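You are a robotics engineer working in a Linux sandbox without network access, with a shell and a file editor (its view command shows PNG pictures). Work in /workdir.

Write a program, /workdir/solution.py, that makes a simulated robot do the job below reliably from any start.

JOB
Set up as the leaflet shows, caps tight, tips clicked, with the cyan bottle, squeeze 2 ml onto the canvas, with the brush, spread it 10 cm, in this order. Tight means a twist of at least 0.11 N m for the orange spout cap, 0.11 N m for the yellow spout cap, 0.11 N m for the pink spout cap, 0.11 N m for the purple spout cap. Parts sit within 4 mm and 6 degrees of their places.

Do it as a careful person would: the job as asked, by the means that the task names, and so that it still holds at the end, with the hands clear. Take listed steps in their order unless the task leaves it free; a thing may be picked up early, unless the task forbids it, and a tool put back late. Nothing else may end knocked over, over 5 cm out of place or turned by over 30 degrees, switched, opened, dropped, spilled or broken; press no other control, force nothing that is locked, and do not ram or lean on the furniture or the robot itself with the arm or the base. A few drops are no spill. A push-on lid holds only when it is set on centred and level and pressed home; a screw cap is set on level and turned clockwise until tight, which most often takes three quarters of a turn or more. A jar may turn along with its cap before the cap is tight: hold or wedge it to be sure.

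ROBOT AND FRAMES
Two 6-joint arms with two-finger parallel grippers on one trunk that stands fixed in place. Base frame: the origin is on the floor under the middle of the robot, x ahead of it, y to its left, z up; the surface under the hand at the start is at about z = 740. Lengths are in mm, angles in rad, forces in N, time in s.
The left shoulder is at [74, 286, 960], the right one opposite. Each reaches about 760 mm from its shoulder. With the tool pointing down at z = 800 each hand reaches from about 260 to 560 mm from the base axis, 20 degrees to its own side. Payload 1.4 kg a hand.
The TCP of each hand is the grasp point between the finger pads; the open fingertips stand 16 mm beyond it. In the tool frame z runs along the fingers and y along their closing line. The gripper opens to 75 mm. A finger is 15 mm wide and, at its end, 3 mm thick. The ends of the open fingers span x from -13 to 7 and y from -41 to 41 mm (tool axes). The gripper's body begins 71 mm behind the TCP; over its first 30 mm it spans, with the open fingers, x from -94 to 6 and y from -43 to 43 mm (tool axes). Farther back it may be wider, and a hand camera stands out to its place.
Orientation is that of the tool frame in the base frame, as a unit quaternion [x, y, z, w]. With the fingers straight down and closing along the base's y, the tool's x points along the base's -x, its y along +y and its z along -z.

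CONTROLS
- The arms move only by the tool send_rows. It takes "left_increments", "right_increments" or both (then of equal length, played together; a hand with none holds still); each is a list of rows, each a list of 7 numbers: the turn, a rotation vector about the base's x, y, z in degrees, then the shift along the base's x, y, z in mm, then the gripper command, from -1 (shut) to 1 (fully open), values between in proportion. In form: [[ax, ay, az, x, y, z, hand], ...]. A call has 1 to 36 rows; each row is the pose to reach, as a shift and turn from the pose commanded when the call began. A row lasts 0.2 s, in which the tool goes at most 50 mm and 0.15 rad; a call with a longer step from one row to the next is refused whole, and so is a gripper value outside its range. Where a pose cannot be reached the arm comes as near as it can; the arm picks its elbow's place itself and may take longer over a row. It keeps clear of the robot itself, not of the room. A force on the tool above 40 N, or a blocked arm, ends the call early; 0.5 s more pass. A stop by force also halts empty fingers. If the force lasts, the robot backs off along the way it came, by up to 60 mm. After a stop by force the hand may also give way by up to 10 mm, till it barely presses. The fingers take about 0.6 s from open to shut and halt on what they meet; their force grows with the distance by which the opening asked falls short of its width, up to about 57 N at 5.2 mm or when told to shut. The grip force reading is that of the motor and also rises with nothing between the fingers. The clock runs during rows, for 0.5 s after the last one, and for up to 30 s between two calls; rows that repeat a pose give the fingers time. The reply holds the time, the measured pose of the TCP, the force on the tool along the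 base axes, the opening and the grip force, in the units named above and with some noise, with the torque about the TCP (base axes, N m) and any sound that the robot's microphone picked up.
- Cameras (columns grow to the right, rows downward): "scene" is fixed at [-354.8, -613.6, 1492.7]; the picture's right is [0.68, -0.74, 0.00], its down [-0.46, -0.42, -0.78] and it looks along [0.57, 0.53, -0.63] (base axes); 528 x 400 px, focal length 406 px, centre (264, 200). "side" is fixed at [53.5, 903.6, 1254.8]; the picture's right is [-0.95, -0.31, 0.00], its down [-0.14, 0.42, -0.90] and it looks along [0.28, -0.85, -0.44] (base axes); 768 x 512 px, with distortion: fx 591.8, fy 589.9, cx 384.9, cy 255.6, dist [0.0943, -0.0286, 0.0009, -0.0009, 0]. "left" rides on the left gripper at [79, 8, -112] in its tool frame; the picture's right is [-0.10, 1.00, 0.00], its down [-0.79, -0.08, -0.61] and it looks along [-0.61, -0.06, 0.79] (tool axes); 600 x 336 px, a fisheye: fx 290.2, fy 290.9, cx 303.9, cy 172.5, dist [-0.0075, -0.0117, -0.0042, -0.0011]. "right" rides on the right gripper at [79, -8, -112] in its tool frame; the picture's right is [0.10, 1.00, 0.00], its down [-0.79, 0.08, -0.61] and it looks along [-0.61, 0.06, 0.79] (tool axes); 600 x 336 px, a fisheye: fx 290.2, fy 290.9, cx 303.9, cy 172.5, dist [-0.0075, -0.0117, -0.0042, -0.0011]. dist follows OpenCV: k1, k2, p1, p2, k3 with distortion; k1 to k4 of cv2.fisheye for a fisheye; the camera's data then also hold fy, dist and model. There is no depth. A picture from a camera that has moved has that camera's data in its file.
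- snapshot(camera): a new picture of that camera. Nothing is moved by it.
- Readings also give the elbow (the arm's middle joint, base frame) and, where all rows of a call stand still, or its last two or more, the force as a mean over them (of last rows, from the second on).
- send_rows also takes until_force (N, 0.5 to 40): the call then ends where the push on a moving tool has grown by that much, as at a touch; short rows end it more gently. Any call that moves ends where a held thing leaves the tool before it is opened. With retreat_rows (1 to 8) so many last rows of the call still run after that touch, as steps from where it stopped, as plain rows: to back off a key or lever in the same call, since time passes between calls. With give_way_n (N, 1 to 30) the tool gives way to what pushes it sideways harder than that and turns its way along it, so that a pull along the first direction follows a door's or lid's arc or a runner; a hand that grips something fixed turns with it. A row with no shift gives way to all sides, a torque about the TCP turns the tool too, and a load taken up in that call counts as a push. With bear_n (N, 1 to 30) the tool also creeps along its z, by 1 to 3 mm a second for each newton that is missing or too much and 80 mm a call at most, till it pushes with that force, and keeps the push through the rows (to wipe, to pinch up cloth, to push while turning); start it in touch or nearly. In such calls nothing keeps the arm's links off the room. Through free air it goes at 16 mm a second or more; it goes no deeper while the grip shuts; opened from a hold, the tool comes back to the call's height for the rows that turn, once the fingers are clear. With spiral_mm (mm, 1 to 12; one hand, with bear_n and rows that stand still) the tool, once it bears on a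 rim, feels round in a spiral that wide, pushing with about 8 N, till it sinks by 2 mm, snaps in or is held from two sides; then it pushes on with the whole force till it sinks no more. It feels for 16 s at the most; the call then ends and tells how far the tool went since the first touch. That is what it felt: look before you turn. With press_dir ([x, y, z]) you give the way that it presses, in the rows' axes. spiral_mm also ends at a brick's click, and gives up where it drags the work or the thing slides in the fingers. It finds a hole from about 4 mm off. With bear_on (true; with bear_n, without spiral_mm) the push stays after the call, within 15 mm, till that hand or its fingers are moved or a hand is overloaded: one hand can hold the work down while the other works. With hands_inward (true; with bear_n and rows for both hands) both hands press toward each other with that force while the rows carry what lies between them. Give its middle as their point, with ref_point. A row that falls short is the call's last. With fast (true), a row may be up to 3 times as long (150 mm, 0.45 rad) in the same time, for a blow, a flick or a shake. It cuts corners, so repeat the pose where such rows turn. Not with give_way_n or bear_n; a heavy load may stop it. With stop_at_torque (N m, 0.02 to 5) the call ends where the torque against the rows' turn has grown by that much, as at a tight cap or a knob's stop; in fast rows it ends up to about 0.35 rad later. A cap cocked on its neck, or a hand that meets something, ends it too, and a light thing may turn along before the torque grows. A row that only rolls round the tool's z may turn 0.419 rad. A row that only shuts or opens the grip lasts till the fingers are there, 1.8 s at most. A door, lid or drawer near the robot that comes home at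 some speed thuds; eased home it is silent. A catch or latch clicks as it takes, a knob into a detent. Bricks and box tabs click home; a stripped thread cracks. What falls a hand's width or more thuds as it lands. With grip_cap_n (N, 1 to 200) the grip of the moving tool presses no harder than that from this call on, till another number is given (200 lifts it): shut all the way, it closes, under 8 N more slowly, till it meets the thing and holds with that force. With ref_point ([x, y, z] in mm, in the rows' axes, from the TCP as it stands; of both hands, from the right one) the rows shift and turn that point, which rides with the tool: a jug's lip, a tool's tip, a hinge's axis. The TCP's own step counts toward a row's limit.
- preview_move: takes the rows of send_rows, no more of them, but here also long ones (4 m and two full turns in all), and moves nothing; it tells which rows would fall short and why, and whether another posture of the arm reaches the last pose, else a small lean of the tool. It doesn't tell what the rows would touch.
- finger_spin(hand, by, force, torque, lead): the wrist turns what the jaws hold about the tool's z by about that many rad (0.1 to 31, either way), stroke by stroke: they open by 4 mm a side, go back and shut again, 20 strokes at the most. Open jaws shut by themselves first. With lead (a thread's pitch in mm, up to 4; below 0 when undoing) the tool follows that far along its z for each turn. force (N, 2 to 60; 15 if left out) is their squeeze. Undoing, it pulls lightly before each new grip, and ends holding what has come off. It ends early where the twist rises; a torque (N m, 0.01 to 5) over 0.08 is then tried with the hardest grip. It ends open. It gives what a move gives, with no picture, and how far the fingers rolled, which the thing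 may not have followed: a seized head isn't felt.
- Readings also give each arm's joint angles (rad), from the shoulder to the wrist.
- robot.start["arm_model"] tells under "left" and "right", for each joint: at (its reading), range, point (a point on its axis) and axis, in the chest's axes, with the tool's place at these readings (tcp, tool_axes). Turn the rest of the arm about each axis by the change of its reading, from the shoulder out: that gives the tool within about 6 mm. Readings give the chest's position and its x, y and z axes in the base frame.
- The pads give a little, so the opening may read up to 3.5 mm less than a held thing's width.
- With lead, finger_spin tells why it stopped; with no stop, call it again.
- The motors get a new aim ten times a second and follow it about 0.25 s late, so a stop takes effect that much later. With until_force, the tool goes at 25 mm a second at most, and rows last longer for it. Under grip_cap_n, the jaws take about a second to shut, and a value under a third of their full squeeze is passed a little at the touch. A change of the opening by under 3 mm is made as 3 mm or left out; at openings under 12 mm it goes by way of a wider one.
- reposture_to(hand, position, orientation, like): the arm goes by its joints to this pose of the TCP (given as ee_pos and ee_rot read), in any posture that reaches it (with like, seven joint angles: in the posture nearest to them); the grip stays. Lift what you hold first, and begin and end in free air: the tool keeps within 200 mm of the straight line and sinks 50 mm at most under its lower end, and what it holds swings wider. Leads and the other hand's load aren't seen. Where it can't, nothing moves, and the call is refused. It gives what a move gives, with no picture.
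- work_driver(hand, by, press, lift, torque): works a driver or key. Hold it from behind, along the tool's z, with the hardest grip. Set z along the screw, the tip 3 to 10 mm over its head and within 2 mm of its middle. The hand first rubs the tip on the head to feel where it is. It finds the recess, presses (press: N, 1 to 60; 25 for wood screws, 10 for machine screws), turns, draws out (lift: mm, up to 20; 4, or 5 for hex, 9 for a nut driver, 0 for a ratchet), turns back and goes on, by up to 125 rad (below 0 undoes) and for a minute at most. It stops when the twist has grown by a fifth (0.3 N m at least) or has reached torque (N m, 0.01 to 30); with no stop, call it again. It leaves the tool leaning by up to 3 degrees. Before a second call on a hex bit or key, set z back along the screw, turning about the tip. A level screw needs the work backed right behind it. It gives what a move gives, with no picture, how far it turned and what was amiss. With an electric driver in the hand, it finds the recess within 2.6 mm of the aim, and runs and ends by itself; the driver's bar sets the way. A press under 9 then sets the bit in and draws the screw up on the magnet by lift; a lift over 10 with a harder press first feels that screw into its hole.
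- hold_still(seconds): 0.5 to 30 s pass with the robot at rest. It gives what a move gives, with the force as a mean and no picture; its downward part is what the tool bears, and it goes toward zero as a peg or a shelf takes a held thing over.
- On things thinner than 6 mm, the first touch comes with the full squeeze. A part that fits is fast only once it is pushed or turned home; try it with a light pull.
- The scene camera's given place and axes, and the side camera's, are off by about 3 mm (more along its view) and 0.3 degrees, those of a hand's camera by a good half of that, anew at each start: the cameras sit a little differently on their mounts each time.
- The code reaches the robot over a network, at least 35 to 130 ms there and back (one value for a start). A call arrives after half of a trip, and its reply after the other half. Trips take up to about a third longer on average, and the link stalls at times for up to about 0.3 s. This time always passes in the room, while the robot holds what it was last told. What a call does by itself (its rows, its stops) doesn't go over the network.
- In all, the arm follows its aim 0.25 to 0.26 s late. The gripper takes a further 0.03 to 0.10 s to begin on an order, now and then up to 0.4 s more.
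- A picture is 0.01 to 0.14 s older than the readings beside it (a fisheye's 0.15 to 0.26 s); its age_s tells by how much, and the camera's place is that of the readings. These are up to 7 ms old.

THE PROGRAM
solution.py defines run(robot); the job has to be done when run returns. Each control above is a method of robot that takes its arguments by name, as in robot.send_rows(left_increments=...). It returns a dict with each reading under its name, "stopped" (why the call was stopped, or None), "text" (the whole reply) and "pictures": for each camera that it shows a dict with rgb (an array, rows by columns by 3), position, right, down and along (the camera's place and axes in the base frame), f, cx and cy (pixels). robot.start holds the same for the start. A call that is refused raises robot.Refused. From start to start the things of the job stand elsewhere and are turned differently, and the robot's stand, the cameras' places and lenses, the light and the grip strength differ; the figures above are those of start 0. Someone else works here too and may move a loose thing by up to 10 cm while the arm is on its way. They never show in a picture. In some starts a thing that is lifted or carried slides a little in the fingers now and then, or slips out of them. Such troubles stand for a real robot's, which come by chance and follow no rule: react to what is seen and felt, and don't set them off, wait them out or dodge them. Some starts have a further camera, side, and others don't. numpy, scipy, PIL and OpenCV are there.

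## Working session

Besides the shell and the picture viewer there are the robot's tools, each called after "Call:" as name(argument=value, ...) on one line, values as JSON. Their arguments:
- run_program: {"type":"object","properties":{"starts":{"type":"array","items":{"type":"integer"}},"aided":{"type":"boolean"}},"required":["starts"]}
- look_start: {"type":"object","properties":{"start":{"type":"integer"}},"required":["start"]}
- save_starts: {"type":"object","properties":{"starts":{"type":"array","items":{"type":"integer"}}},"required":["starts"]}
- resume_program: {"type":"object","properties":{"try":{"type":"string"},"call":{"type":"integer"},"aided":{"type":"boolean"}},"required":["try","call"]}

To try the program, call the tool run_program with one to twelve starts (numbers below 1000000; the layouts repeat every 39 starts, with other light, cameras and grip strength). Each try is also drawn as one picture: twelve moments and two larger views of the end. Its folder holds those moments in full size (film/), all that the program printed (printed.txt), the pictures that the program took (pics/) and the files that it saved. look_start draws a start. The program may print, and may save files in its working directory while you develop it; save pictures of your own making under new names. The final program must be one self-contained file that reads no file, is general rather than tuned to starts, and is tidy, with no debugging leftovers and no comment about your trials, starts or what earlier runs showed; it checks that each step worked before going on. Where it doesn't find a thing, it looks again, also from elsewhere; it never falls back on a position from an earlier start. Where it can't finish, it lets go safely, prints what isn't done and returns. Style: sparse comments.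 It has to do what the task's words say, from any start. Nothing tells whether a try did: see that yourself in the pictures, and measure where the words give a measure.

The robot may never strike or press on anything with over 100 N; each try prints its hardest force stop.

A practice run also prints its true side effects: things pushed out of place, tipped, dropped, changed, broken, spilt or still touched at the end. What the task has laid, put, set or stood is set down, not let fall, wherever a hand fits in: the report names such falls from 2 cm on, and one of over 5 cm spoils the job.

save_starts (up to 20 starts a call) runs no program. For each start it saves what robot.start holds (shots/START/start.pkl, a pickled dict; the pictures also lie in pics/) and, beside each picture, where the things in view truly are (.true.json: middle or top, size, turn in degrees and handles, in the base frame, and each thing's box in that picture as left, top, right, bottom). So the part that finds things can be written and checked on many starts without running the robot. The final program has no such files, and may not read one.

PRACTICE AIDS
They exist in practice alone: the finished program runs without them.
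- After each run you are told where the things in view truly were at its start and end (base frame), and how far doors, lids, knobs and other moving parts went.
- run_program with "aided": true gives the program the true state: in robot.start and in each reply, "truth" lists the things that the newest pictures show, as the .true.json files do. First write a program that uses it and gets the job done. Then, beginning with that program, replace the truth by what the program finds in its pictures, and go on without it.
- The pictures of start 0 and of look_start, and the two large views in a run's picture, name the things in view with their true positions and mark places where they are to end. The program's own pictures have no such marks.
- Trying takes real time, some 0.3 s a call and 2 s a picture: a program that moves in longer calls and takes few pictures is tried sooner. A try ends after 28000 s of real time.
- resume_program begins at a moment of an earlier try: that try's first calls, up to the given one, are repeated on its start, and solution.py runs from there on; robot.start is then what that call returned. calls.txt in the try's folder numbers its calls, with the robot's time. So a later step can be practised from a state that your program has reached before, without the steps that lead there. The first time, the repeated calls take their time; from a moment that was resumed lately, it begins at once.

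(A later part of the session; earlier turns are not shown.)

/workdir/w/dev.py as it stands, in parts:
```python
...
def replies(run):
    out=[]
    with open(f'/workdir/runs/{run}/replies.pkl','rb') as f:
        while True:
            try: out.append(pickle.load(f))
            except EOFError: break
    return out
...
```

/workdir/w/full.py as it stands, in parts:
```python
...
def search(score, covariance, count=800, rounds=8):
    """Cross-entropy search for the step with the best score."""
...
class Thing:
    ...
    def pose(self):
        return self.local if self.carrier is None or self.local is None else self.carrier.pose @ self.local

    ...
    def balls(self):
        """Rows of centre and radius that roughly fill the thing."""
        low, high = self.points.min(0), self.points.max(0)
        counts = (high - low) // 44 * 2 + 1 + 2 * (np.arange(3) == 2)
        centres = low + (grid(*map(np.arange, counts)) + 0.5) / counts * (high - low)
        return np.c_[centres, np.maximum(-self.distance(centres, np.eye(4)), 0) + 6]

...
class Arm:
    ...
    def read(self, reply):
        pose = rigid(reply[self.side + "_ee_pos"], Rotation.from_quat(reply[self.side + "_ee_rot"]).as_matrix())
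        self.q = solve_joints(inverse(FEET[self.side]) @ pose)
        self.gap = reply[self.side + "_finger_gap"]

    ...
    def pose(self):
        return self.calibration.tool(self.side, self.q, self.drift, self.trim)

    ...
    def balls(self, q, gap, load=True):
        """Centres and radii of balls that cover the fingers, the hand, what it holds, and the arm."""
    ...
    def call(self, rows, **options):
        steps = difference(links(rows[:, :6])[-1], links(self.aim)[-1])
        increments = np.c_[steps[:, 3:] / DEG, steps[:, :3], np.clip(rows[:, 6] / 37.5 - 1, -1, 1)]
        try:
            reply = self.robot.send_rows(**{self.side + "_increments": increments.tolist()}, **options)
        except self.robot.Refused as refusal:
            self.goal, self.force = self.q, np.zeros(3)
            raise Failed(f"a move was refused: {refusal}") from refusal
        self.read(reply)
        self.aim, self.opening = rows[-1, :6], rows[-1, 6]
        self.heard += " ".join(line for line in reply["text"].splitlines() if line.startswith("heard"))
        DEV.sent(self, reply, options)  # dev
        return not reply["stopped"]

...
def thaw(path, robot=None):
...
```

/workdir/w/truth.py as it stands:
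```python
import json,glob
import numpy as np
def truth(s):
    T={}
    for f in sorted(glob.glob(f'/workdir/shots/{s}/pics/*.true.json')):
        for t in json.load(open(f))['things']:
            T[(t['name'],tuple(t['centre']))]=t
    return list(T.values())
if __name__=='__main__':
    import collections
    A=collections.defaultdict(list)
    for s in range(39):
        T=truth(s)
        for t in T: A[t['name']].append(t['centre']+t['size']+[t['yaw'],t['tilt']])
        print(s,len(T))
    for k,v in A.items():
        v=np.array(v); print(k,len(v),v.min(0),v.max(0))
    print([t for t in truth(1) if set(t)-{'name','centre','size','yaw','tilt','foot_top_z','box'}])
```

```bash
cd /workdir/runs; sed -n '/SAVED survey/,$p' 028_start25/log.txt | grep -v "tray \|viewpoints\|gauge" | cut -c1-200 | head -30; grep "PROBE\|RESULT\|at grasp\|set aside" 028_start3/log.txt | cut -c1-170; echo; sed -n '/SAVED survey/,$p' 028_start6/log.txt | grep -v "tray \|viewpoints\|gauge" | cut -c1-170| head -30
```

```text
[26 t49 c45] SAVED survey call 26
[26 t49 c45] set aside pink cap 30.88 right 66.00
[27 t84 c45]   sent r lag [ -0.  11. -11.  -2.  -4.   1.] miss [ 0.6 -0.8 -2.6] gap 20.50 gf 0.10 F [-6.3, 0.2, 0.8] T [0.01, 0.01, 0.06]  
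[28 t84 c45] refit pink cap 0.93 80.00 [-1.81  0.7  -0.15 -0.   -0.   -0.  ] [0.99 0.74]
[29 t88 c45]   sent r lag [ 0. -6. -2. -3. -4.  5.] miss [ 1.7 -0.4  5.4] gap 20.50 gf 0.10 F [-1.6, 0.6, -1.3] T [-0.02, -0.03, 0.08]  
[29 t88 c45] settle [  1.72  -0.4    5.45   1.04 -11.96  -5.5 ]
[30 t90 c45]   sent r lag [-5.  5. -2. -0.  4.  2.] miss [-2.  -2.5 -6.3] gap 20.50 gf 0.10 F [10.3, -2.0, -3.6] T [0.02, 0.11, 0.03]  
[30 t90 c45] at grasp [-1.97 -2.53 -6.25] | TRUE [786.0, -439.0, 760.0] yaw -127.0 tilt 0 [ 777.68 -432.83  739.83]
[31 t91 c45]   sent r lag [-3.  6. -6.  2.  4.  3.] miss [-1.2 -0.9 -5.2] gap 20.50 gf 0.00 F [1.82, -0.36, -0.31] T [-0.01, 0.01, -0.03]  
[32 t92 c45]   sent r lag [ -1. -15.  -3.   8.   3.   3.] miss [ 0.7 -0.4  6.9] gap 20.50 gf 0.00 F [0.9, -0.6, -0.6] T [0.01, 0.0, 0.01]  
[32 t92 c45] TROUBLE the fingers missed the pink cap
[32 t92 c46] set aside pink cap 27.68 right 66.00
[33 t92 c46] refit pink cap 0.96 108.00 [-1.09 -0.28 -0.13 -0.01 -0.01  0.  ] [0.95 0.75]
[34 t96 c46]   sent r lag [  3.   1. -14.  11.  -3.   1.] miss [0.6 1.8 0.4] gap 20.50 gf 0.10 F [-10.7, 2.0, 1.4] T [-0.02, -0.09, -0.04]  
[34 t96 c46] settle [ 0.66  1.84  0.46 -1.8   4.    3.16]
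[35 t98 c46]   sent r lag [  0.  -2. -12.   4.  -2.   1.] miss [ 0.9 -1.4  2.8] gap 20.50 gf 0.00 F [6.5, -0.9, -0.1] T [0.11, 0.32, 0.04]  
[35 t98 c46] at grasp [ 0.93 -1.38  2.83] | TRUE [786.0, -439.0, 760.0] yaw -127.0 tilt 0 [ 776.59 -433.12  739.71]
[36 t100 c46]   sent r lag [-0.  3. -3. -2.  1.  4.] miss [-1.5  0.1 -5.6] gap 20.50 gf 0.10 F [-7.0, 0.8, 1.0] T [0.01, -0.05, 0.0]  
[36 t100 c46] at grasp [-1.46  0.06 -5.59] | TRUE [786.0, -439.0, 760.0] yaw -127.0 tilt 0 [ 776.59 -433.12  739.71]
[37 t102 c46]   sent r lag [-1. -7.  4. -1.  0. -0.] miss [-0.6 -1.   1.9] gap 20.50 gf 0.00 F [5.7, -1.3, -0.9] T [0.07, 0.27, 0.02]  
[37 t102 c46] at grasp [-0.6  -0.98  1.98] | TRUE [786.0, -439.0, 760.0] yaw -127.0 tilt 0 [ 776.59 -433.12  739.71]
[38 t105 c46]   sent r lag [-0. -6. -1.  5. -2.  2.] miss [-0.5 -0.6  2.2] gap 4.70 gf 19.00 F [2.0, -0.17, -0.18] T [0.01, 0.0, 0.04] {'grip_cap_n': 20.0} 
[39 t106 c46]   sent r lag [ -2. -17.  12.  -3.  -1.   1.] miss [-0.6 -1.3  5.8] gap 4.70 gf 18.50 F [11.7, -1.4, -3.2] T [-0.01, 0.04, 0.06]  
[39 t106 c46] TROUBLE the pink cap cannot be brought to its place
[39 t106 c46] GAVE UP the pink cap cannot be brought to its place
[40 t112 c47]   sent l lag [  2.  12. -10.  -5.  -4.   4.] miss [ 2.2 -1.3 -2.6] gap 10.20 gf 0.10 F [-1.4, 2.0, 0.8] T [0.01, 0.03, -0.02]  
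[41 t112 c47] refit pink cap 0.98 23.00 [-0.08  0.38 -0.02 -0.   -0.   -0.  ] [1.59 2.18]
[41 t112 c47] RESULT [ 777.4  -430.64  767.72] | TRUE [786.0, -438.0, 787.0] yaw -127.0 tilt 0
[26 t48 c45] set aside pink cap 41.73 right 55.00
[30 t89 c46] at grasp [-0.82 -0.56 -2.43] | TRUE [740.0, -107.0, 760.0] yaw -134.0 tilt 0 [ 740.89 -113.73  740.  ]
[40 t110 c47] RESULT [312.43 167.67 740.  ] | TRUE [309.0, 171.0, 760.0] yaw -84.0 tilt 0
[44 t119 c47] PROBE 6 camera 22.96 tcp 47.93 tilt 65.78
[45 t122 c47] PROBE 3 camera 20.63 tcp 45.53 tilt 65.76
[46 t124 c47] PROBE 0 camera 17.35 tcp 42.54 tilt 65.87
[47 t127 c47] PROBE -3 camera 15.64 tcp 41.32 tilt 66.09
[48 t129 c47] PROBE -6 camera 15.87 tcp 42.11 tilt 66.33
[49 t131 c47] PROBE -9 camera 15.82 tcp 43.47 tilt 66.91
[50 t134 c47] PROBE -12 camera 16.01 tcp 44.55 tilt 67.30
[51 t136 c47] PROBE -15 camera 15.25 tcp 44.66 tilt 67.68

[26 t47 c54] SAVED survey call 26
[26 t47 c54] STEP riser
[27 t81 c54]   sent l lag [-7.  2.  0. -2.  4. -4.] miss [-0.2 -1.  -0.6] gap 50.00 gf 0.00 F [1.1, 0.4, 0.1] T [0.02, 0.03, 0.02]  
[28 t81 c54] refit riser 0.92 99.00 [-0.49 -0.19 -0.03  0.01 -0.01  0.78] [0.78 0.76]
[29 t85 c55]   sent l lag [ 3. -0. -1. -0.  0.  2.] miss [0.9 0.4 0.2] gap 50.00 gf 0.10 F [-1.3, 0.8, -0.6] T [-0.03, -0.01, 0.01]  
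[29 t85 c55] settle [ 0.93  0.41  0.2  -0.55 -2.13  0.74]
[30 t87 c55]   sent l lag [-1.  7. -4. -1. -0.  2.] miss [ 0.7 -0.6 -0.9] gap 50.00 gf 0.10 F [-0.3, 0.2, 0.2] T [0.01, 0.03, 0.0]  
[30 t87 c55] at grasp [ 0.72 -0.59 -0.9 ] | TRUE [276.0, 242.0, 770.0] yaw 153.0 tilt 0 [270.26 241.3  740.01]
[31 t88 c55]   sent l lag [-2.  6. -2. -4.  2.  1.] miss [ 0.5 -0.5 -1.1] gap 35.10 gf 25.80 F [0.29, -0.34, 0.09] T [0.06, -0.03, -0.07] {'grip_cap_n': 25.0} 
[32 t90 c55]   sent l lag [-1. -5. -3.  4. -1.  1.] miss [ 0.5 -0.8  1.4] gap 35.10 gf 26.10 F [0.6, 0.6, -1.6] T [-0.01, -0.02, 0.0]  
[33 t93 c55]   sent l lag [-1.  1.  0. -5. -1. -5.] miss [ 0.4 -1.1 -0.6] gap 35.10 gf 25.60 F [0.2, 0.9, 0.1] T [-0.02, 0.03, -0.03]  
[34 t95 c55]   sent l lag [-1. -6. -8.  8.  0. -5.] miss [ 0.8 -1.1  2.8] gap 35.10 gf 25.70 F [0.2, 0.4, -0.9] T [0.01, -0.03, -0.01]  
[35 t99 c55]   sent l lag [-236.   91.  151. -250.  310. -167.] miss [ -6.   -0.1 -13.9] gap 35.10 gf 25.50 F [0.8, 0.1, -0.3] T [0.03, 0.04, -0.07]  
[35 t99 c55]   TEXT ["left hand out of reach, approached as far as the arm can: row 18 (row 18: the arm would meet the robot's body; short by 5.0 mm and 0.07 rad)"]
[36 t100 c55]   sent l lag [-239.   92.  149. -241.  311. -171.] miss [ -6.9   0.4 -14. ] gap 70.30 gf 0.00 F [0.18, -0.74, 0.32] T [0.04, 0.01, -0.01]  
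[36 t100 c55]   TEXT ['heard: thud']
[37 t102 c55]   sent l lag [-242.   13.  154. -166.  312. -170.] miss [ -7.1  -0.9 -12.2] gap 70.30 gf 0.00 F [0.5, -1.4, -0.7] T [-0.01, -0.04, 0.02]  
[38 t106 c55]   sent l lag [-243.   13.  161. -174.  314. -170.] miss [ -7.2  -0.5 -13.7] gap 0.00 gf 25.10 F [-0.18, 0.36, -0.84] T [-0.04, -0.01, 0.0]  
[38 t106 c55] TROUBLE the riser slipped from the fingers
[38 t106 c55] SAVED dropped_riser call 38
[38 t106 c55] TROUBLE no free way for the arm
[38 t106 c56] TROUBLE no free way for the arm
[38 t106 c56] TROUBLE no free way for the arm
[38 t106 c57] TROUBLE no free way for the arm
[38 t106 c57] TROUBLE no free way for the arm
[38 t106 c57] GAVE UP riser no free way for the arm
[38 t106 c57] STEP orange cap
[38 t106 c57] GAVE UP orange cap no free way for the arm
[38 t106 c57] STEP yellow tip
[38 t106 c58] GAVE UP yellow tip no free way for the arm
```

```bash
cd /workdir/runs; sed -n '/SAVED survey/,$p' 028_start0/log.txt | grep "STEP\|TROUBLE\|GAVE\|RESULT\|plan\|seek\|at grasp\|measured" | cut -c1-200| head -90
```

```text
[26 t49 c51] STEP riser
[28 t82 c51] seek riser None
[30 t89 c51] at grasp [ 0.33 -0.14 -0.11] | TRUE [282.0, 268.0, 770.0] yaw -108.0 tilt 0 [275.93 266.46 740.01]
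[34 t100 c51] TROUBLE a place is out of reach
[36 t106 c52] measured riser (np.float64(0.8765970007578532), np.float64(75.0)) [278.41 264.97 765.33] lean 0.45 | TRUE [284.0, 267.0, 796.0] yaw -108.0 tilt 0
[42 t118 c52] seek riser (0.92, array([225.09, 428.44, 740.04]))
[45 t122 c53] plan riser 0.15 left direct 0.00
[47 t126 c53] seek riser None
[49 t132 c53] at grasp [ 1.67 -0.21  0.73] | TRUE [283.0, 268.0, 770.0] yaw -108.0 tilt 0 [277.16 265.85 739.88]
[53 t137 c54] measured riser (np.float64(0.8755605575200673), np.float64(74.0)) [277.25 266.28 765.15] lean 0.40 | TRUE [283.0, 268.0, 796.0] yaw -108.0 tilt 0
[59 t149 c54] seek riser (0.83, array([224.98, 428.64, 739.98]))
[62 t152 c55] RESULT riser [276.82 265.73 740.03] 0.03 | TRUE [283.0, 268.0, 770.0] yaw -108.0 tilt 0
[62 t152 c55] STEP orange cap
[67 t166 c55] at grasp [-0.96  0.52 -0.04] | TRUE [219.0, -121.0, 760.0] yaw 81.0 tilt 0 [ 211.8  -123.4   740.12]
[75 t185 c55] TROUBLE the orange cap slipped from the fingers
[77 t189 c56] seek orange cap (0.86, array([258.32, -58.69, 739.77]))
[78 t189 c57] plan orange cap 2.45 right direct 16.00
[82 t200 c57] at grasp [ 0.54 -0.08 -3.63] | TRUE [265.0, -58.0, 760.0] yaw 51.0 tilt 0 [258.2  -59.03 740.88]
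[83 t202 c57] at grasp [ 0.47  0.37 -2.61] | TRUE [265.0, -58.0, 760.0] yaw 51.0 tilt 0 [258.2  -59.03 740.88]
[87 t207 c58] measured orange cap (np.float64(1.0), np.float64(48.0)) [ 205.33 -129.36  757.88] lean 2.53 | TRUE [214.0, -125.0, 776.0] yaw 51.0 tilt 6
[93 t218 c58] RESULT orange cap [ 209.99 -126.26  740.13] 0.00 | TRUE [217.0, -124.0, 760.0] yaw 51.0 tilt 0
[93 t218 c58] STEP yellow tip
[95 t222 c59] seek pink bottle None
[96 t226 c59] GAVE UP yellow tip something is in the hand's way
[96 t226 c59] STEP drip cup
[98 t230 c59] seek pink bottle (0.8, array([ 423.93, -247.26,  740.09]))
[103 t240 c60] at grasp [ 1.15  0.24 -2.9 ] | TRUE [424.0, -338.0, 770.0] yaw 16.0 tilt 0 [ 417.38 -340.15  740.02]
[104 t242 c60] at grasp [ 1.3  -0.28 -0.37] | TRUE [424.0, -338.0, 770.0] yaw 16.0 tilt 0 [ 417.38 -340.15  740.02]
[112 t268 c61] TROUBLE the drip cup slipped from the fingers
[114 t272 c62] seek drip cup None
[114 t272 c63] seek drip cup (0.27, array([ 591.29, -118.02,  740.63]))
[116 t277 c64] seek drip cup None
[116 t277 c64] seek drip cup (0.47, array([455.97, 164.46, 758.  ]))
[118 t281 c65] seek drip cup (0.36, array([473.94, 198.61, 743.72]))
[118 t281 c66] plan drip cup 11.07 left [231.6  -62.43] 0.00
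[120 t291 c68] seek drip cup (0.43, array([444.5 ,  92.  , 775.63]))
[120 t291 c68] TROUBLE the drip cup has been moved
[122 t295 c69] plan drip cup 10.62 left [322.13 207.37] 46.00
[124 t300 c70] seek drip cup (0.22, array([404.33,  99.45, 774.27]))
[124 t300 c70] TROUBLE the drip cup has been moved
[126 t305 c70] seek drip cup (0.24, array([461.77,  35.96, 775.91]))
[126 t305 c71] seek drip cup (0.32, array([ 601.31, -158.69,  759.72]))
[128 t312 c73] plan drip cup inf None direct None
[128 t312 c73] plan drip cup inf None direct None
[128 t312 c74] plan drip cup inf None direct None
[128 t312 c75] plan drip cup inf None direct None
[128 t312 c76] plan drip cup inf None direct None
[128 t312 c76] TROUBLE the drip cup cannot be reached
[129 t312 c77] plan drip cup inf None direct None
[129 t312 c78] plan drip cup inf None direct None
[129 t312 c79] plan drip cup inf None direct None
[129 t312 c79] plan drip cup inf None direct None
[129 t312 c80] plan drip cup inf None direct None
[129 t312 c81] TROUBLE the drip cup cannot be reached
[130 t312 c82] plan drip cup inf None direct None
[130 t312 c83] plan drip cup inf None direct None
[130 t312 c83] plan drip cup inf None direct None
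[130 t312 c84] plan drip cup inf None direct None
[130 t312 c85] plan drip cup inf None direct None
[130 t312 c86] TROUBLE the drip cup cannot be reached
[130 t312 c86] GAVE UP drip cup the drip cup cannot be reached
[130 t312 c86] STEP cyan bottle
[134 t342 c87] at grasp [ 0.81 -0.3  -0.88]  [ 330.35 -288.28  740.48]
[143 t371 c87] TROUBLE the cyan bottle slipped from the fingers
[146 t382 c88] seek cyan bottle (0.8, array([217.85, -96.79, 739.81]))
[146 t382 c88] seek orange cap None
[148 t385 c88] seek orange cap (0.84, array([ 260.39, -197.95,  739.25]))
[148 t385 c88] plan cyan bottle 3.48 left direct 50.00
[151 t395 c89] seek cyan bottle (0.39, array([231.88, -54.27, 740.05]))
[151 t395 c89] TROUBLE the cyan bottle has been moved
[153 t398 c90] seek cyan bottle (0.7, array([ 216.93, -108.56,  765.9 ]))
[154 t398 c91] plan cyan bottle 10.22 left [322.42 207.56] 42.00
[158 t410 c92] at grasp [-0.94  0.29 -1.67]  [ 215.86 -106.1   762.42]
[162 t419 c92]   sent l lag [ 107.  449. -247.  753. 1255. -129.] miss [ 81.5 240.5 -43.5] gap 14.80 gf 0.00 F [-0.1, 0.5, 0.9] T [0.03, 0.04, -0.05]  stopped in row 6 (left hand): the held thing left
[162 t419 c92]   TEXT ['heard: thud', 'stopped in row 6 (left hand): the held thing left the tool; the commanded pose is now the measured one']
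[163 t422 c92] TROUBLE the cyan bottle slipped from the fingers
[165 t424 c93] seek cyan bottle (0.69, array([222.22, -87.11, 766.27]))
[166 t424 c95] plan cyan bottle 10.22 left [322.5  207.43] 42.00
[170 t438 c96] at grasp [-0.64 -0.38 -0.07]  [221.9  -84.09 761.55]
[174 t447 c96]   sent l lag [ 103.  532. -340.  824. 1177. -471.] miss [ 61.7 233.  -44.9] gap 14.80 gf 0.10 F [0.3, -1.1, 0.4] T [-0.02, 0.06, 0.0]  stopped in row 6 (left hand): the held thing left 
[175 t449 c96] TROUBLE the cyan bottle slipped from the fingers
[178 t458 c97] seek cyan bottle (0.78, array([ 314.58, -147.12,  755.47]))
[180 t461 c98] plan cyan bottle 2.06 right direct 46.00
[182 t466 c99] seek cyan bottle (0.67, array([290.58,  15.98, 775.34]))
[182 t466 c99] TROUBLE the cyan bottle has been moved
[186 t474 c99] seek cyan bottle (0.87, array([237.16, -62.1 , 736.34]))
[186 t474 c99] plan cyan bottle 2.59 left direct 55.00
[189 t484 c101] seek cyan bottle (0.66, array([261.72,  14.48, 769.  ]))
[189 t484 c101] TROUBLE the cyan bottle has been moved
[189 t484 c101] GAVE UP cyan bottle the cyan bottle has been moved
```

```bash
cd /workdir/runs; sed -n '/STEP yellow tip/,/STEP drip/p' 028_start0/log.txt | grep -v "tray \|gauge" | cut -c1-220 | head -12; grep -h "out of reach" 025_*/log.txt | cut -c1-200 | head -5;  grep -h " sent " 025_*/log.txt | grep -v stopped | python3 -c "
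import sys,re,numpy as np
L=[(np.abs(np.array(re.search(r'lag \[(.*?)\]',l).group(1).split(),float)).max(),l) for l in sys.stdin if 'grip_cap_n\': 200' not in l]
L.sort(reverse=True); print(len(L),[x[0] for x in L[:30]]); print(L[0][1][:200],L[8][1][:200])"
cd ../w; cat mont.py | head -20; ls ../runs/028_start0/v | tr '\n' ' '; grep -n " view " ../runs/028_start0/log.txt | sed -n '/\[14[4-9]\|\[15/p' | cut -c1-60
```

```text
[93 t218 c58] STEP yellow tip
[94 t222 c58]   sent r lag [ -17. -165.  355. -379.   54.  -31.] miss [ -8.9  -4.  -26.2] gap 27.00 gf 0.00 F [0.1, -0.1, 0.4] T [0.04, 0.03, 0.0]  
[95 t222 c59] refit yellow tip 1.00 47.00 [-0.83 -0.5  -0.03  0.   -0.   -0.  ] [0.41 0.43]
[95 t222 c59] refit pink bottle 0.00 22.00 [-0.58  0.06  0.    0.    0.   -0.  ] [0.43 0.42]
[95 t222 c59] seek pink bottle None
[96 t226 c59]   sent r lag [ -19. -158.  345. -384.   58.  -24.] miss [ -8.   -4.2 -25.9] gap 27.00 gf 0.00 F [0.6, 0.0, 0.6] T [0.01, 0.01, 0.0]  
[96 t226 c59] settle [ -7.97  -4.22 -25.85 101.74 -28.17  59.89]
[96 t226 c59] GAVE UP yellow tip something is in the hand's way
[96 t226 c59] STEP drip cup
[511 t1165 c121] TROUBLE a place is out of reach
[107 t256 c63]   TEXT ['left hand out of reach, approached as far as the arm can: row 6 (row 6: the arm would meet the other arm; short by 9.0 mm and 0.035 rad)']
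[110 t258 c64]   TEXT ['left hand out of reach, approached as far as the arm can: row 2 (row 2: the arm would meet the other arm; short by 4.0 mm and 0.0 rad)']
[113 t264 c65]   TEXT ['left hand out of reach, approached as far as the arm can: row 21 (row 21: the arm would meet the other arm; short by 5.0 mm and 0.017 rad)']
[114 t265 c65]   TEXT ['left hand out of reach, approached as far as the arm can: row 2 (row 2: the arm would meet the other arm; short by 5.0 mm and 0.0 rad)']
5073 [np.float64(555.0), np.float64(548.0), np.float64(535.0), np.float64(401.0), np.float64(376.0), np.float64(342.0), np.float64(338.0), np.float64(334.0), np.float64(322.0), np.float64(321.0), np.float64(321.0), np.float64(318.0), np.float64(318.0), np.float64(317.0), np.float64(317.0), np.float64(315.0), np.float64(314.0), np.float64(313.0), np.float64(313.0), np.float64(312.0), np.float64(312.0), np.float64(311.0), np.float64(311.0), np.float64(309.0), np.float64(308.0), np.float64(307.0), np.float64(291.0), np.float64(281.0), np.float64(279.0), np.float64(277.0)]
[166 t351 c78]   sent l lag [ -21.  134. -237.  -99.  194. -555.] miss [78.3 -4.9  0.9] gap 10.20 gf 0.00 F [0.3, -0.1, -1.0] T [-0.04, 0.0, -0.02]  
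 [187 t384 c83]   sent l lag [  24. -192.  322. -238.  -21.   68.] miss [-51.6  12.8  -6.7] gap 49.30 gf 0.00 F [2.5, -0.6, 0.1] T [0.0, 0.0, -0.02]  

import sys,os
from PIL import Image, ImageDraw
def mont(files,cols,dst,scale=1.0,labels=None):
    ims=[Image.open(f).convert('RGB') if isinstance(f,str) else f for f in files]
    ims=[i.resize((int(i.width*scale),int(i.height*scale)),Image.LANCZOS) for i in ims]
    w=max(i.width for i in ims);h=max(i.height for i in ims)
    rows=(len(ims)+cols-1)//cols
    M=Image.new('RGB',(w*cols,h*rows))
    d=ImageDraw.Draw(M)
    for k,i in enumerate(ims):
        M.paste(i,((k%cols)*w,(k//cols)*h))
        d.text(((k%cols)*w+3,(k//cols)*h+3),str(labels[k] if labels else (files[k][-30:] if isinstance(files[k],str) else k)),fill=(255,255,0))
    M.save(dst)
if __name__=='__main__':
    mont(sys.argv[4:],int(sys.argv[1]),sys.argv[3],float(sys.argv[2]))
001.jpg 002.jpg 003.jpg 004.jpg 005.jpg 006.jpg 007.jpg 008.jpg 009.jpg 010.jpg 011.jpg 012.jpg 013.jpg 017.jpg 018.jpg 022.jpg 025.jpg 026.jpg 028.jpg 031.jpg 035.jpg 037.jpg 042.jpg 045.jpg 048.jpg 051.jpg 054.jpg 056.jpg 057.jpg 058.jpg 21:[15 t30 c2] view 6 right placed tray [370.67  -2.95  -0.1
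417:[146 t382 c87] view 43 right placed tray [372.06  -2.48 
426:[148 t385 c88] view 44 right placed tray [372.11  -2.45 
435:[151 t395 c88] view 45 left placed tray [372.16  -2.53  
446:[153 t398 c89] view 46 right placed tray [372.19  -2.51 
456:[154 t398 c90] view 47 right placed tray [372.2   -2.5  
461:[156 t403 c92] view 48 left placed tray [372.23  -2.64  
```

```bash
cd /workdir/runs; grep " sent r\|TEXT" 028_start0/log.txt | awk -F'[[ ]' '$2>=84 && $2<=104' | cut -c1-200; cd ../w; cat > t66.py <<'EOF'
import re,glob,numpy as np
for f in sorted(glob.glob('/workdir/runs/025_*/log.txt')):
    last={}
    for l in open(f):
        if ' sent ' not in l: continue
        s=l.split(' sent ')[1][0]; lag=np.array(re.search(r'lag \[(.*?)\]',l).group(1).split(),float)
        if s in last and np.abs(lag).max()>70 and np.abs(lag-last[s]).max()<0.35*np.abs(lag).max() and "n': 200" not in l: print(f[14:25],l[:120])
        last[s]=lag
EOF
python t66.py | head -30; python - <<'EOF'
from dev import *
R=replies('028_start0')
for i in (92,94,96):
    print(i,R[i][0],[l for l in R[i][2]['text'].splitlines() if not l.startswith(('left_','chest'))])
    k=R[i][1]
    if R[i][0]=='send_rows': a=np.array(list(k.values())[0]); print(len(a),a[-1])
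EOF
```

```text
[84 t203 c57]   sent r lag [  34. -152.  217. -259.  -91.   63.] miss [ 1.  -0.1 -2.7] gap 31.00 gf 27.80 F [0.42, 0.17, -0.12] T [-0.02, 0.01, 0.0] {'grip_cap_n': 30.0} 
[85 t205 c57]   sent r lag [  36. -166.  209. -242.  -90.   63.] miss [1.6 1.4 3.3] gap 31.00 gf 28.30 F [-1.5, -0.5, -1.1] T [0.03, -0.06, -0.01]  
[86 t207 c57]   sent r lag [  41. -165.  181. -216.  -85.   58.] miss [4.9 4.7 6. ] gap 31.00 gf 28.10 F [1.0, 0.8, -1.8] T [0.01, 0.03, -0.03]  
[88 t211 c58]   sent r lag [  44. -152.  181. -220.  -80.   60.] miss [3.  5.2 3. ] gap 31.00 gf 27.60 F [-1.3, 0.4, -0.3] T [0.01, -0.01, 0.0]  
[89 t212 c58]   sent r lag [  50. -140.  189. -264.  -90.   61.] miss [ 2.3  3.1 -5.4] gap 31.00 gf 27.80 F [-0.7, -1.8, 2.9] T [0.04, -0.08, 0.04]  
[90 t214 c58]   sent r lag [  49. -139.  185. -240.  -90.   60.] miss [-0.8  0.5 -2.9] gap 43.90 gf 0.20 F [0.56, -0.29, 1.02] T [-0.02, 0.07, 0.03]  
[91 t215 c58]   sent r lag [  41. -168.  174. -205.  -79.   58.] miss [4.9 5.8 8.5] gap 43.90 gf 0.00 F [1.7, 1.9, -2.0] T [0.0, -0.03, 0.02]  
[92 t218 c58]   sent r lag [  45. -177.  145. -165.  -92.   57.] miss [ 0.7  1.2 19. ] gap 10.10 gf 0.10 F [0.4, 0.1, -0.5] T [0.04, 0.0, 0.02]  
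[94 t222 c58]   sent r lag [ -17. -165.  355. -379.   54.  -31.] miss [ -8.9  -4.  -26.2] gap 27.00 gf 0.00 F [0.1, -0.1, 0.4] T [0.04, 0.03, 0.0]  
[96 t226 c59]   sent r lag [ -19. -158.  345. -384.   58.  -24.] miss [ -8.   -4.2 -25.9] gap 27.00 gf 0.00 F [0.6, 0.0, 0.6] T [0.01, 0.01, 0.0]  
[97 t230 c59]   sent r lag [  11. -217.  295. -294.   -9.  -69.] miss [-7.1 -3.1  0.9] gap 10.10 gf 0.10 F [0.3, -1.1, -0.3] T [0.01, -0.02, 0.0]  
[100 t234 c60]   sent r lag [  12. -185.  301. -311.  -34.   10.] miss [-7.2 -0.  -7.3] gap 61.20 gf 0.00 F [0.0, 0.3, 0.2] T [-0.01, 0.03, 0.02]  
[102 t238 c60]   sent r lag [  16. -187.  294. -309.  -36.    4.] miss [-6.1  0.8 -4.7] gap 61.20 gf 0.10 F [-0.5, 0.9, -0.5] T [0.0, -0.04, 0.0]  
[103 t240 c60]   sent r lag [  13. -173.  279. -306.  -28.   10.] miss [ 1.1  0.2 -2.9] gap 61.20 gf 0.00 F [0.8, 0.3, 0.5] T [-0.02, 0.06, -0.03]  
[104 t242 c60]   sent r lag [  13. -176.  279. -309.  -29.   11.] miss [ 1.3 -0.3 -0.4] gap 61.20 gf 0.00 F [1.3, -0.2, -0.7] T [0.0, 0.02, 0.0]  
025_start14 [114 t265 c65]   sent l lag [ -74.  102. -176.   60.   54.  -84.] miss [ -9.6 -40.1  -4.2] gap 35.50 gf 23.80 F [-2.5, 6
025_start14 [115 t269 c65]   sent l lag [ -78.   81. -149.   45.   50.  -81.] miss [-11.5 -41.5  -1.2] gap 35.50 gf 24.20 F [-5.8, 9
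025_start14 [118 t273 c66]   sent l lag [ -76.   79. -145.   44.   47.  -77.] miss [-11.6 -40.2  -1.4] gap 35.50 gf 24.10 F [1.6, 1.
025_start14 [121 t278 c67]   sent l lag [ -77.   91. -169.   61.   49.  -78.] miss [-11.3 -40.9  -1.3] gap 35.50 gf 24.30 F [2.5, 1.
025_start14 [124 t280 c68]   sent l lag [ -78.   84. -155.   46.   49.  -80.] miss [-11.3 -41.6  -1.2] gap 35.50 gf 23.80 F [-5.1, 1
025_start14 [128 t287 c69]   sent l lag [-114.  107. -196.   82.  150.  -91.] miss [-14.8 -43.6  -0.5] gap 35.50 gf 23.80 F [-2.7, 6
025_start14 [129 t291 c69]   sent l lag [-117.   87. -176.   83.  147.  -88.] miss [-17.3 -43.2   2.6] gap 35.50 gf 24.00 F [0.0, 3.
025_start14 [132 t295 c70]   sent l lag [-117.   96. -196.   94.  147.  -89.] miss [-17.3 -43.8   2.9] gap 35.50 gf 24.00 F [-0.2, 5
025_start14 [135 t300 c71]   sent l lag [-115.  106. -214.  102.  140.  -88.] miss [-16.8 -44.4   2.4] gap 35.50 gf 24.40 F [6.5, -0
025_start14 [138 t302 c72]   sent l lag [-117.  114. -230.  111.  140.  -90.] miss [-16.9 -45.8   2.8] gap 35.50 gf 24.20 F [2.5, 3.
025_start14 [142 t305 c73]   sent l lag [-147.  144. -276.  141.  230.  -93.] miss [-18.9 -46.9   1. ] gap 35.50 gf 23.70 F [-1.2, 6
025_start14 [143 t309 c73]   sent l lag [-144.  106. -220.  108.  232.  -81.] miss [-17.4 -44.6   3.7] gap 35.50 gf 23.70 F [8.2, -4
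025_start14 [146 t314 c74]   sent l lag [-140.  131. -273.  136.  236.  -80.] miss [-14.9 -43.9   4.3] gap 35.50 gf 24.10 F [-1.7, 4
025_start14 [153 t333 c76]   sent l lag [-230.  -64.  102.  -62.  311. -146.] miss [-12.1 -28.3   0.6] gap 35.50 gf 23.70 F [-1.2, 0
025_start14 [154 t334 c76]   sent l lag [-230.  -30.  114.  -91.  309. -148.] miss [-13.1 -28.3  -8.3] gap 35.50 gf 24.10 F [-4.4, -
025_start14 [155 t335 c76]   sent l lag [-233.  -72.   95.  -55.  311. -149.] miss [ -7.2 -27.8   6.9] gap 47.40 gf 0.10 F [-0.11, -
025_start14 [156 t337 c76]   sent l lag [-233.  -90.   87.  -33.  313. -148.] miss [ -9.1 -28.2   8.8] gap 47.40 gf 0.20 F [0.0, 0.1
025_start14 [172 t357 c80]   sent l lag [  39. -211.  279. -103.  -71.   55.] miss [-47.7  11.2  -9.3] gap 10.20 gf 0.00 F [-0.7, 0.
025_start14 [176 t360 c81]   sent l lag [  29. -238.  321. -119.  -72.   34.] miss [-50.3   9.8  -8.9] gap 10.20 gf 0.00 F [-0.6, 0.
025_start14 [180 t370 c82]   sent l lag [  21. -153.  315. -263.  -21.   69.] miss [-51.2  11.2  -7.8] gap 49.30 gf 0.10 F [-0.2, -0
025_start14 [181 t372 c82]   sent l lag [  20. -133.  317. -281.  -21.   70.] miss [-52.1  11.1 -10.8] gap 49.30 gf 0.00 F [0.5, 0.3
025_start14 [182 t372 c82]   sent l lag [  20. -133.  317. -281.  -21.   70.] miss [-52.1  11.1 -10.8] gap 49.30 gf 0.10 F [0.32, -0
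025_start14 [183 t374 c82]   sent l lag [  21. -188.  307. -223.  -20.   69.] miss [-50.1  11.1  -4.7] gap 49.30 gf 0.10 F [1.2, 0.6
025_start14 [189 t389 c83]   sent l lag [  21. -152.  312. -260.  -23.   71.] miss [-50.7  11.1  -7.8] gap 49.30 gf 0.20 F [-1.1, 0.
025_start14 [190 t391 c83]   sent l lag [  20. -136.  318. -281.  -21.   70.] miss [-51.9  11.1 -10.3] gap 49.30 gf 0.10 F [-0.9, 0.
025_start14 [191 t392 c83]   sent l lag [  21. -136.  318. -282.  -21.   71.] miss [-51.9  11.3 -10.2] gap 49.30 gf 0.00 F [0.11, 0.
025_start14 [192 t393 c83]   sent l lag [  20. -191.  312. -231.  -24.   72.] miss [-49.7  10.5  -4.7] gap 49.30 gf 0.00 F [-0.4, 0.
025_start14 [198 t402 c85]   sent l lag [  95. -241.  314. -130.  -72.  108.] miss [-50.7  11.6  -8.9] gap 10.20 gf 0.00 F [-5.8, -2
025_start14 [482 t867 c148]   sent l lag [  84.  -43.  215.  -74. -142.   20.] miss [-53.1  10.2 -22.6] gap 44.20 gf 0.00 F [-1.1, -
025_start14 [483 t869 c148]   sent l lag [  79.  -41.  213.  -53. -129.   22.] miss [-54.   11.1 -30.4] gap 44.20 gf 0.10 F [-2.0, -
92 send_rows ['t: 217.6', 'right_ee_pos: [248.3, -138.6, 916.8]', 'right_ee_rot: [0.021, 0.992, 0.021, -0.124]', 'right_ft_force: [0.4, 0.1, -0.5]', 'right_wrist_torque: [0.04, 0.0, 0.02]', 'right_finger_gap: 10.1', 'right_grip_force: 0.1', 'right_joint angles: [0.511, 0.248, 0.0, 1.871, 1.218, 1.408, 0.536]', 'right_elbow: [134.0, -259.0, 1216.0]', "right joints allow a turn about the tool's z of: [1.571, -2.793]"]
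9 [  1.08  -4.51  -9.31  32.86 -19.35 129.57  -0.73]
94 send_rows ['t: 222.2', 'right_ee_pos: [543.7, -256.2, 829.6]', 'right_ee_rot: [-0.125, 0.983, -0.013, 0.131]', 'right_ft_force: [0.1, -0.1, 0.4]', 'right_wrist_torque: [0.04, 0.03, 0.0]', 'right_finger_gap: 27.0', 'right_grip_force: 0.0', 'right_joint angles: [0.112, 0.859, 0.0, 1.19, 0.829, 1.593, -0.145]', 'right_elbow: [279.1, -276.1, 1132.2]', "right joints allow a turn about the tool's z of: [2.269, -1.92]"]
16 [  -2.76  -28.59   17.02  292.69 -116.86  -93.7    -0.28]
96 send_rows ['t: 226.3', 'right_ee_pos: [542.2, -255.5, 802.9]', 'right_ee_rot: [-0.131, 0.983, -0.015, 0.127]', 'right_ft_force: [0.6, 0.0, 0.6]', 'right_wrist_torque: [0.01, 0.01, 0.0]', 'right_finger_gap: 27.0', 'right_grip_force: 0.0', 'right_joint angles: [0.115, 0.894, 0.0, 1.236, 0.756, 1.597, -0.154]', 'right_elbow: [284.0, -274.1, 1124.9]', "right joints allow a turn about the tool's z of: [2.269, -1.92]"]
15 [ -0.03   0.03   0.17  -0.46   0.46 -24.86  -0.28]Traceback (most recent call last):
  File "/workdir/w/t66.py", line 7, in <module>
    if s in last and np.abs(lag).max()>70 and np.abs(lag-last[s]).max()<0.35*np.abs(lag).max() and "n': 200" not in l: print(f[14:25],l[:120])
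                                                                                                                       ~~~~~^^^^^^^^^^^^^^^^^^
BrokenPipeError: [Errno 32] Broken pipe
```

```bash
cd /workdir/w; cat > t67.py <<'EOF'
from dev import *
w=thaw('/workdir/runs/028_start0/state_survey.pkl'); L,Rr=w.arms
out=[]
for run in sorted(glob.glob('/workdir/runs/025_*'))+sorted(glob.glob('/workdir/runs/028_*')):
    run=run.split('/')[-1]
    for i,(n,k,r) in enumerate(replies(run)):
        if n!='send_rows': continue
        for a in w.arms: a.read(r)
        (c1,r1),(c2,r2)=[a.balls(a.q,a.gap,False) for a in w.arms]
        D=cdist(c1,c2)-r1[:,None]-r2; j=np.unravel_index(D.argmin(),D.shape)
        t=[l for l in r['text'].splitlines() if 'out of reach' in l]
        if t: print(run,i,'%.0f'%D.min(),j[0],j[1],len(r1),(L if 'left' in t[0][:5] else Rr).pose[:3,3].round(),t[0][:5],t[0][60:150])
        else: out.append((D.min(),run,i,j))
out.sort(); print([(round(x[0]),x[1][4:],x[2],int(x[3][0]),int(x[3][1])) for x in out[:400:25]])
EOF
python t67.py | cut -c1-900 | head -50
```

```text
025_start14 107 22 42 34 51 [437. -37. 820.] left  w 6 (row 6: the arm would meet the other arm; short by 9.0 mm and 0.035 rad)
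025_start14 110 22 42 34 51 [437. -37. 820.] left  w 2 (row 2: the arm would meet the other arm; short by 4.0 mm and 0.0 rad)
025_start14 113 23 42 34 51 [438. -37. 819.] left  w 21 (row 21: the arm would meet the other arm; short by 5.0 mm and 0.017 rad)
025_start14 114 23 42 34 51 [438. -37. 820.] left  w 2 (row 2: the arm would meet the other arm; short by 5.0 mm and 0.0 rad)
025_start14 124 29 42 34 51 [440. -39. 816.] left  w 2 (row 2: the arm would meet the other arm; short by 8.0 mm and 0.017 rad)
025_start14 127 30 42 34 51 [442. -38. 816.] left  w 22 (row 22: the arm would meet the other arm; short by 9.0 mm and 0.035 rad)
025_start14 128 30 42 34 51 [442. -38. 816.] left  w 1 (row 1: the arm would meet the other arm; short by 3.0 mm and 0.0 rad)
025_start14 138 37 42 34 51 [446. -42. 812.] left  w 2 (row 2: the arm would meet the other arm; short by 6.0 mm and 0.017 rad)
025_start14 141 36 42 34 51 [447. -43. 812.] left  w 2 (row 2: the arm would meet the other arm; short by 4.0 mm and 0.017 rad)
025_start14 164 510 48 48 51 [317. 300. 969.] left  w 5 (row 5: joint 4 at its end (1 is at the shoulder); short by 12.0 mm and 0.052 rad)
025_start14 166 510 48 48 51 [318. 299. 970.] left  w 1 (row 1: joint 4 at its end (1 is at the shoulder); short by 6.0 mm and 0.0 rad)
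025_start14 168 511 48 48 51 [319. 306. 971.] left  w 2 (row 2: joint 4 at its end (1 is at the shoulder); short by 9.0 mm and 0.035 rad)
025_start14 170 507 48 48 51 [310. 287. 971.] left  w 3 (row 3: joint 4 at its end (1 is at the shoulder); short by 24.0 mm and 0.035 rad)
025_start14 500 509 42 0 51 [612. 362. 970.] left  w 11 (row 11: the arm can't take that pose from this posture; short by 12.0 mm and 0.035 r
025_start14 518 531 49 48 51 [603. 345. 952.] left  w 9 (row 9: the arm can't take that pose from this posture; short by 8.0 mm and 0.035 rad)
028_start0 72 301 48 42 51 [236. -62. 798.] right ow 19 (row 19: the arm would meet the robot's body; short by 3.0 mm and 0.087 rad)
028_start0 76 332 46 43 51 [253. -99. 970.] right ow 18 (row 18: joint 4 at its end (1 is at the shoulder); short by 5.0 mm and 0.017 rad)
028_start6 35 353 42 48 51 [231. 145. 833.] left  w 18 (row 18: the arm would meet the robot's body; short by 5.0 mm and 0.07 rad)
[(17, 'start24', 132, 33, 0), (35, 'start16', 701, 34, 1), (41, 'start20', 189, 41, 34), (43, 'start22', 168, 32, 34), (44, 'start13', 200, 32, 34), (46, 'start19', 490, 1, 24), (47, 'start20', 836, 17, 0), (48, 'start22', 43, 42, 34), (49, 'start24', 437, 19, 0), (50, 'start25', 66, 23, 2), (52, 'start19', 681, 7, 19), (52, 'start17', 220, 42, 28), (53, 'start13', 86, 42, 31), (54, 'start16', 980, 32, 34), (54, 'start22', 377, 26, 34), (55, 'start16', 196, 15, 2)]
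```

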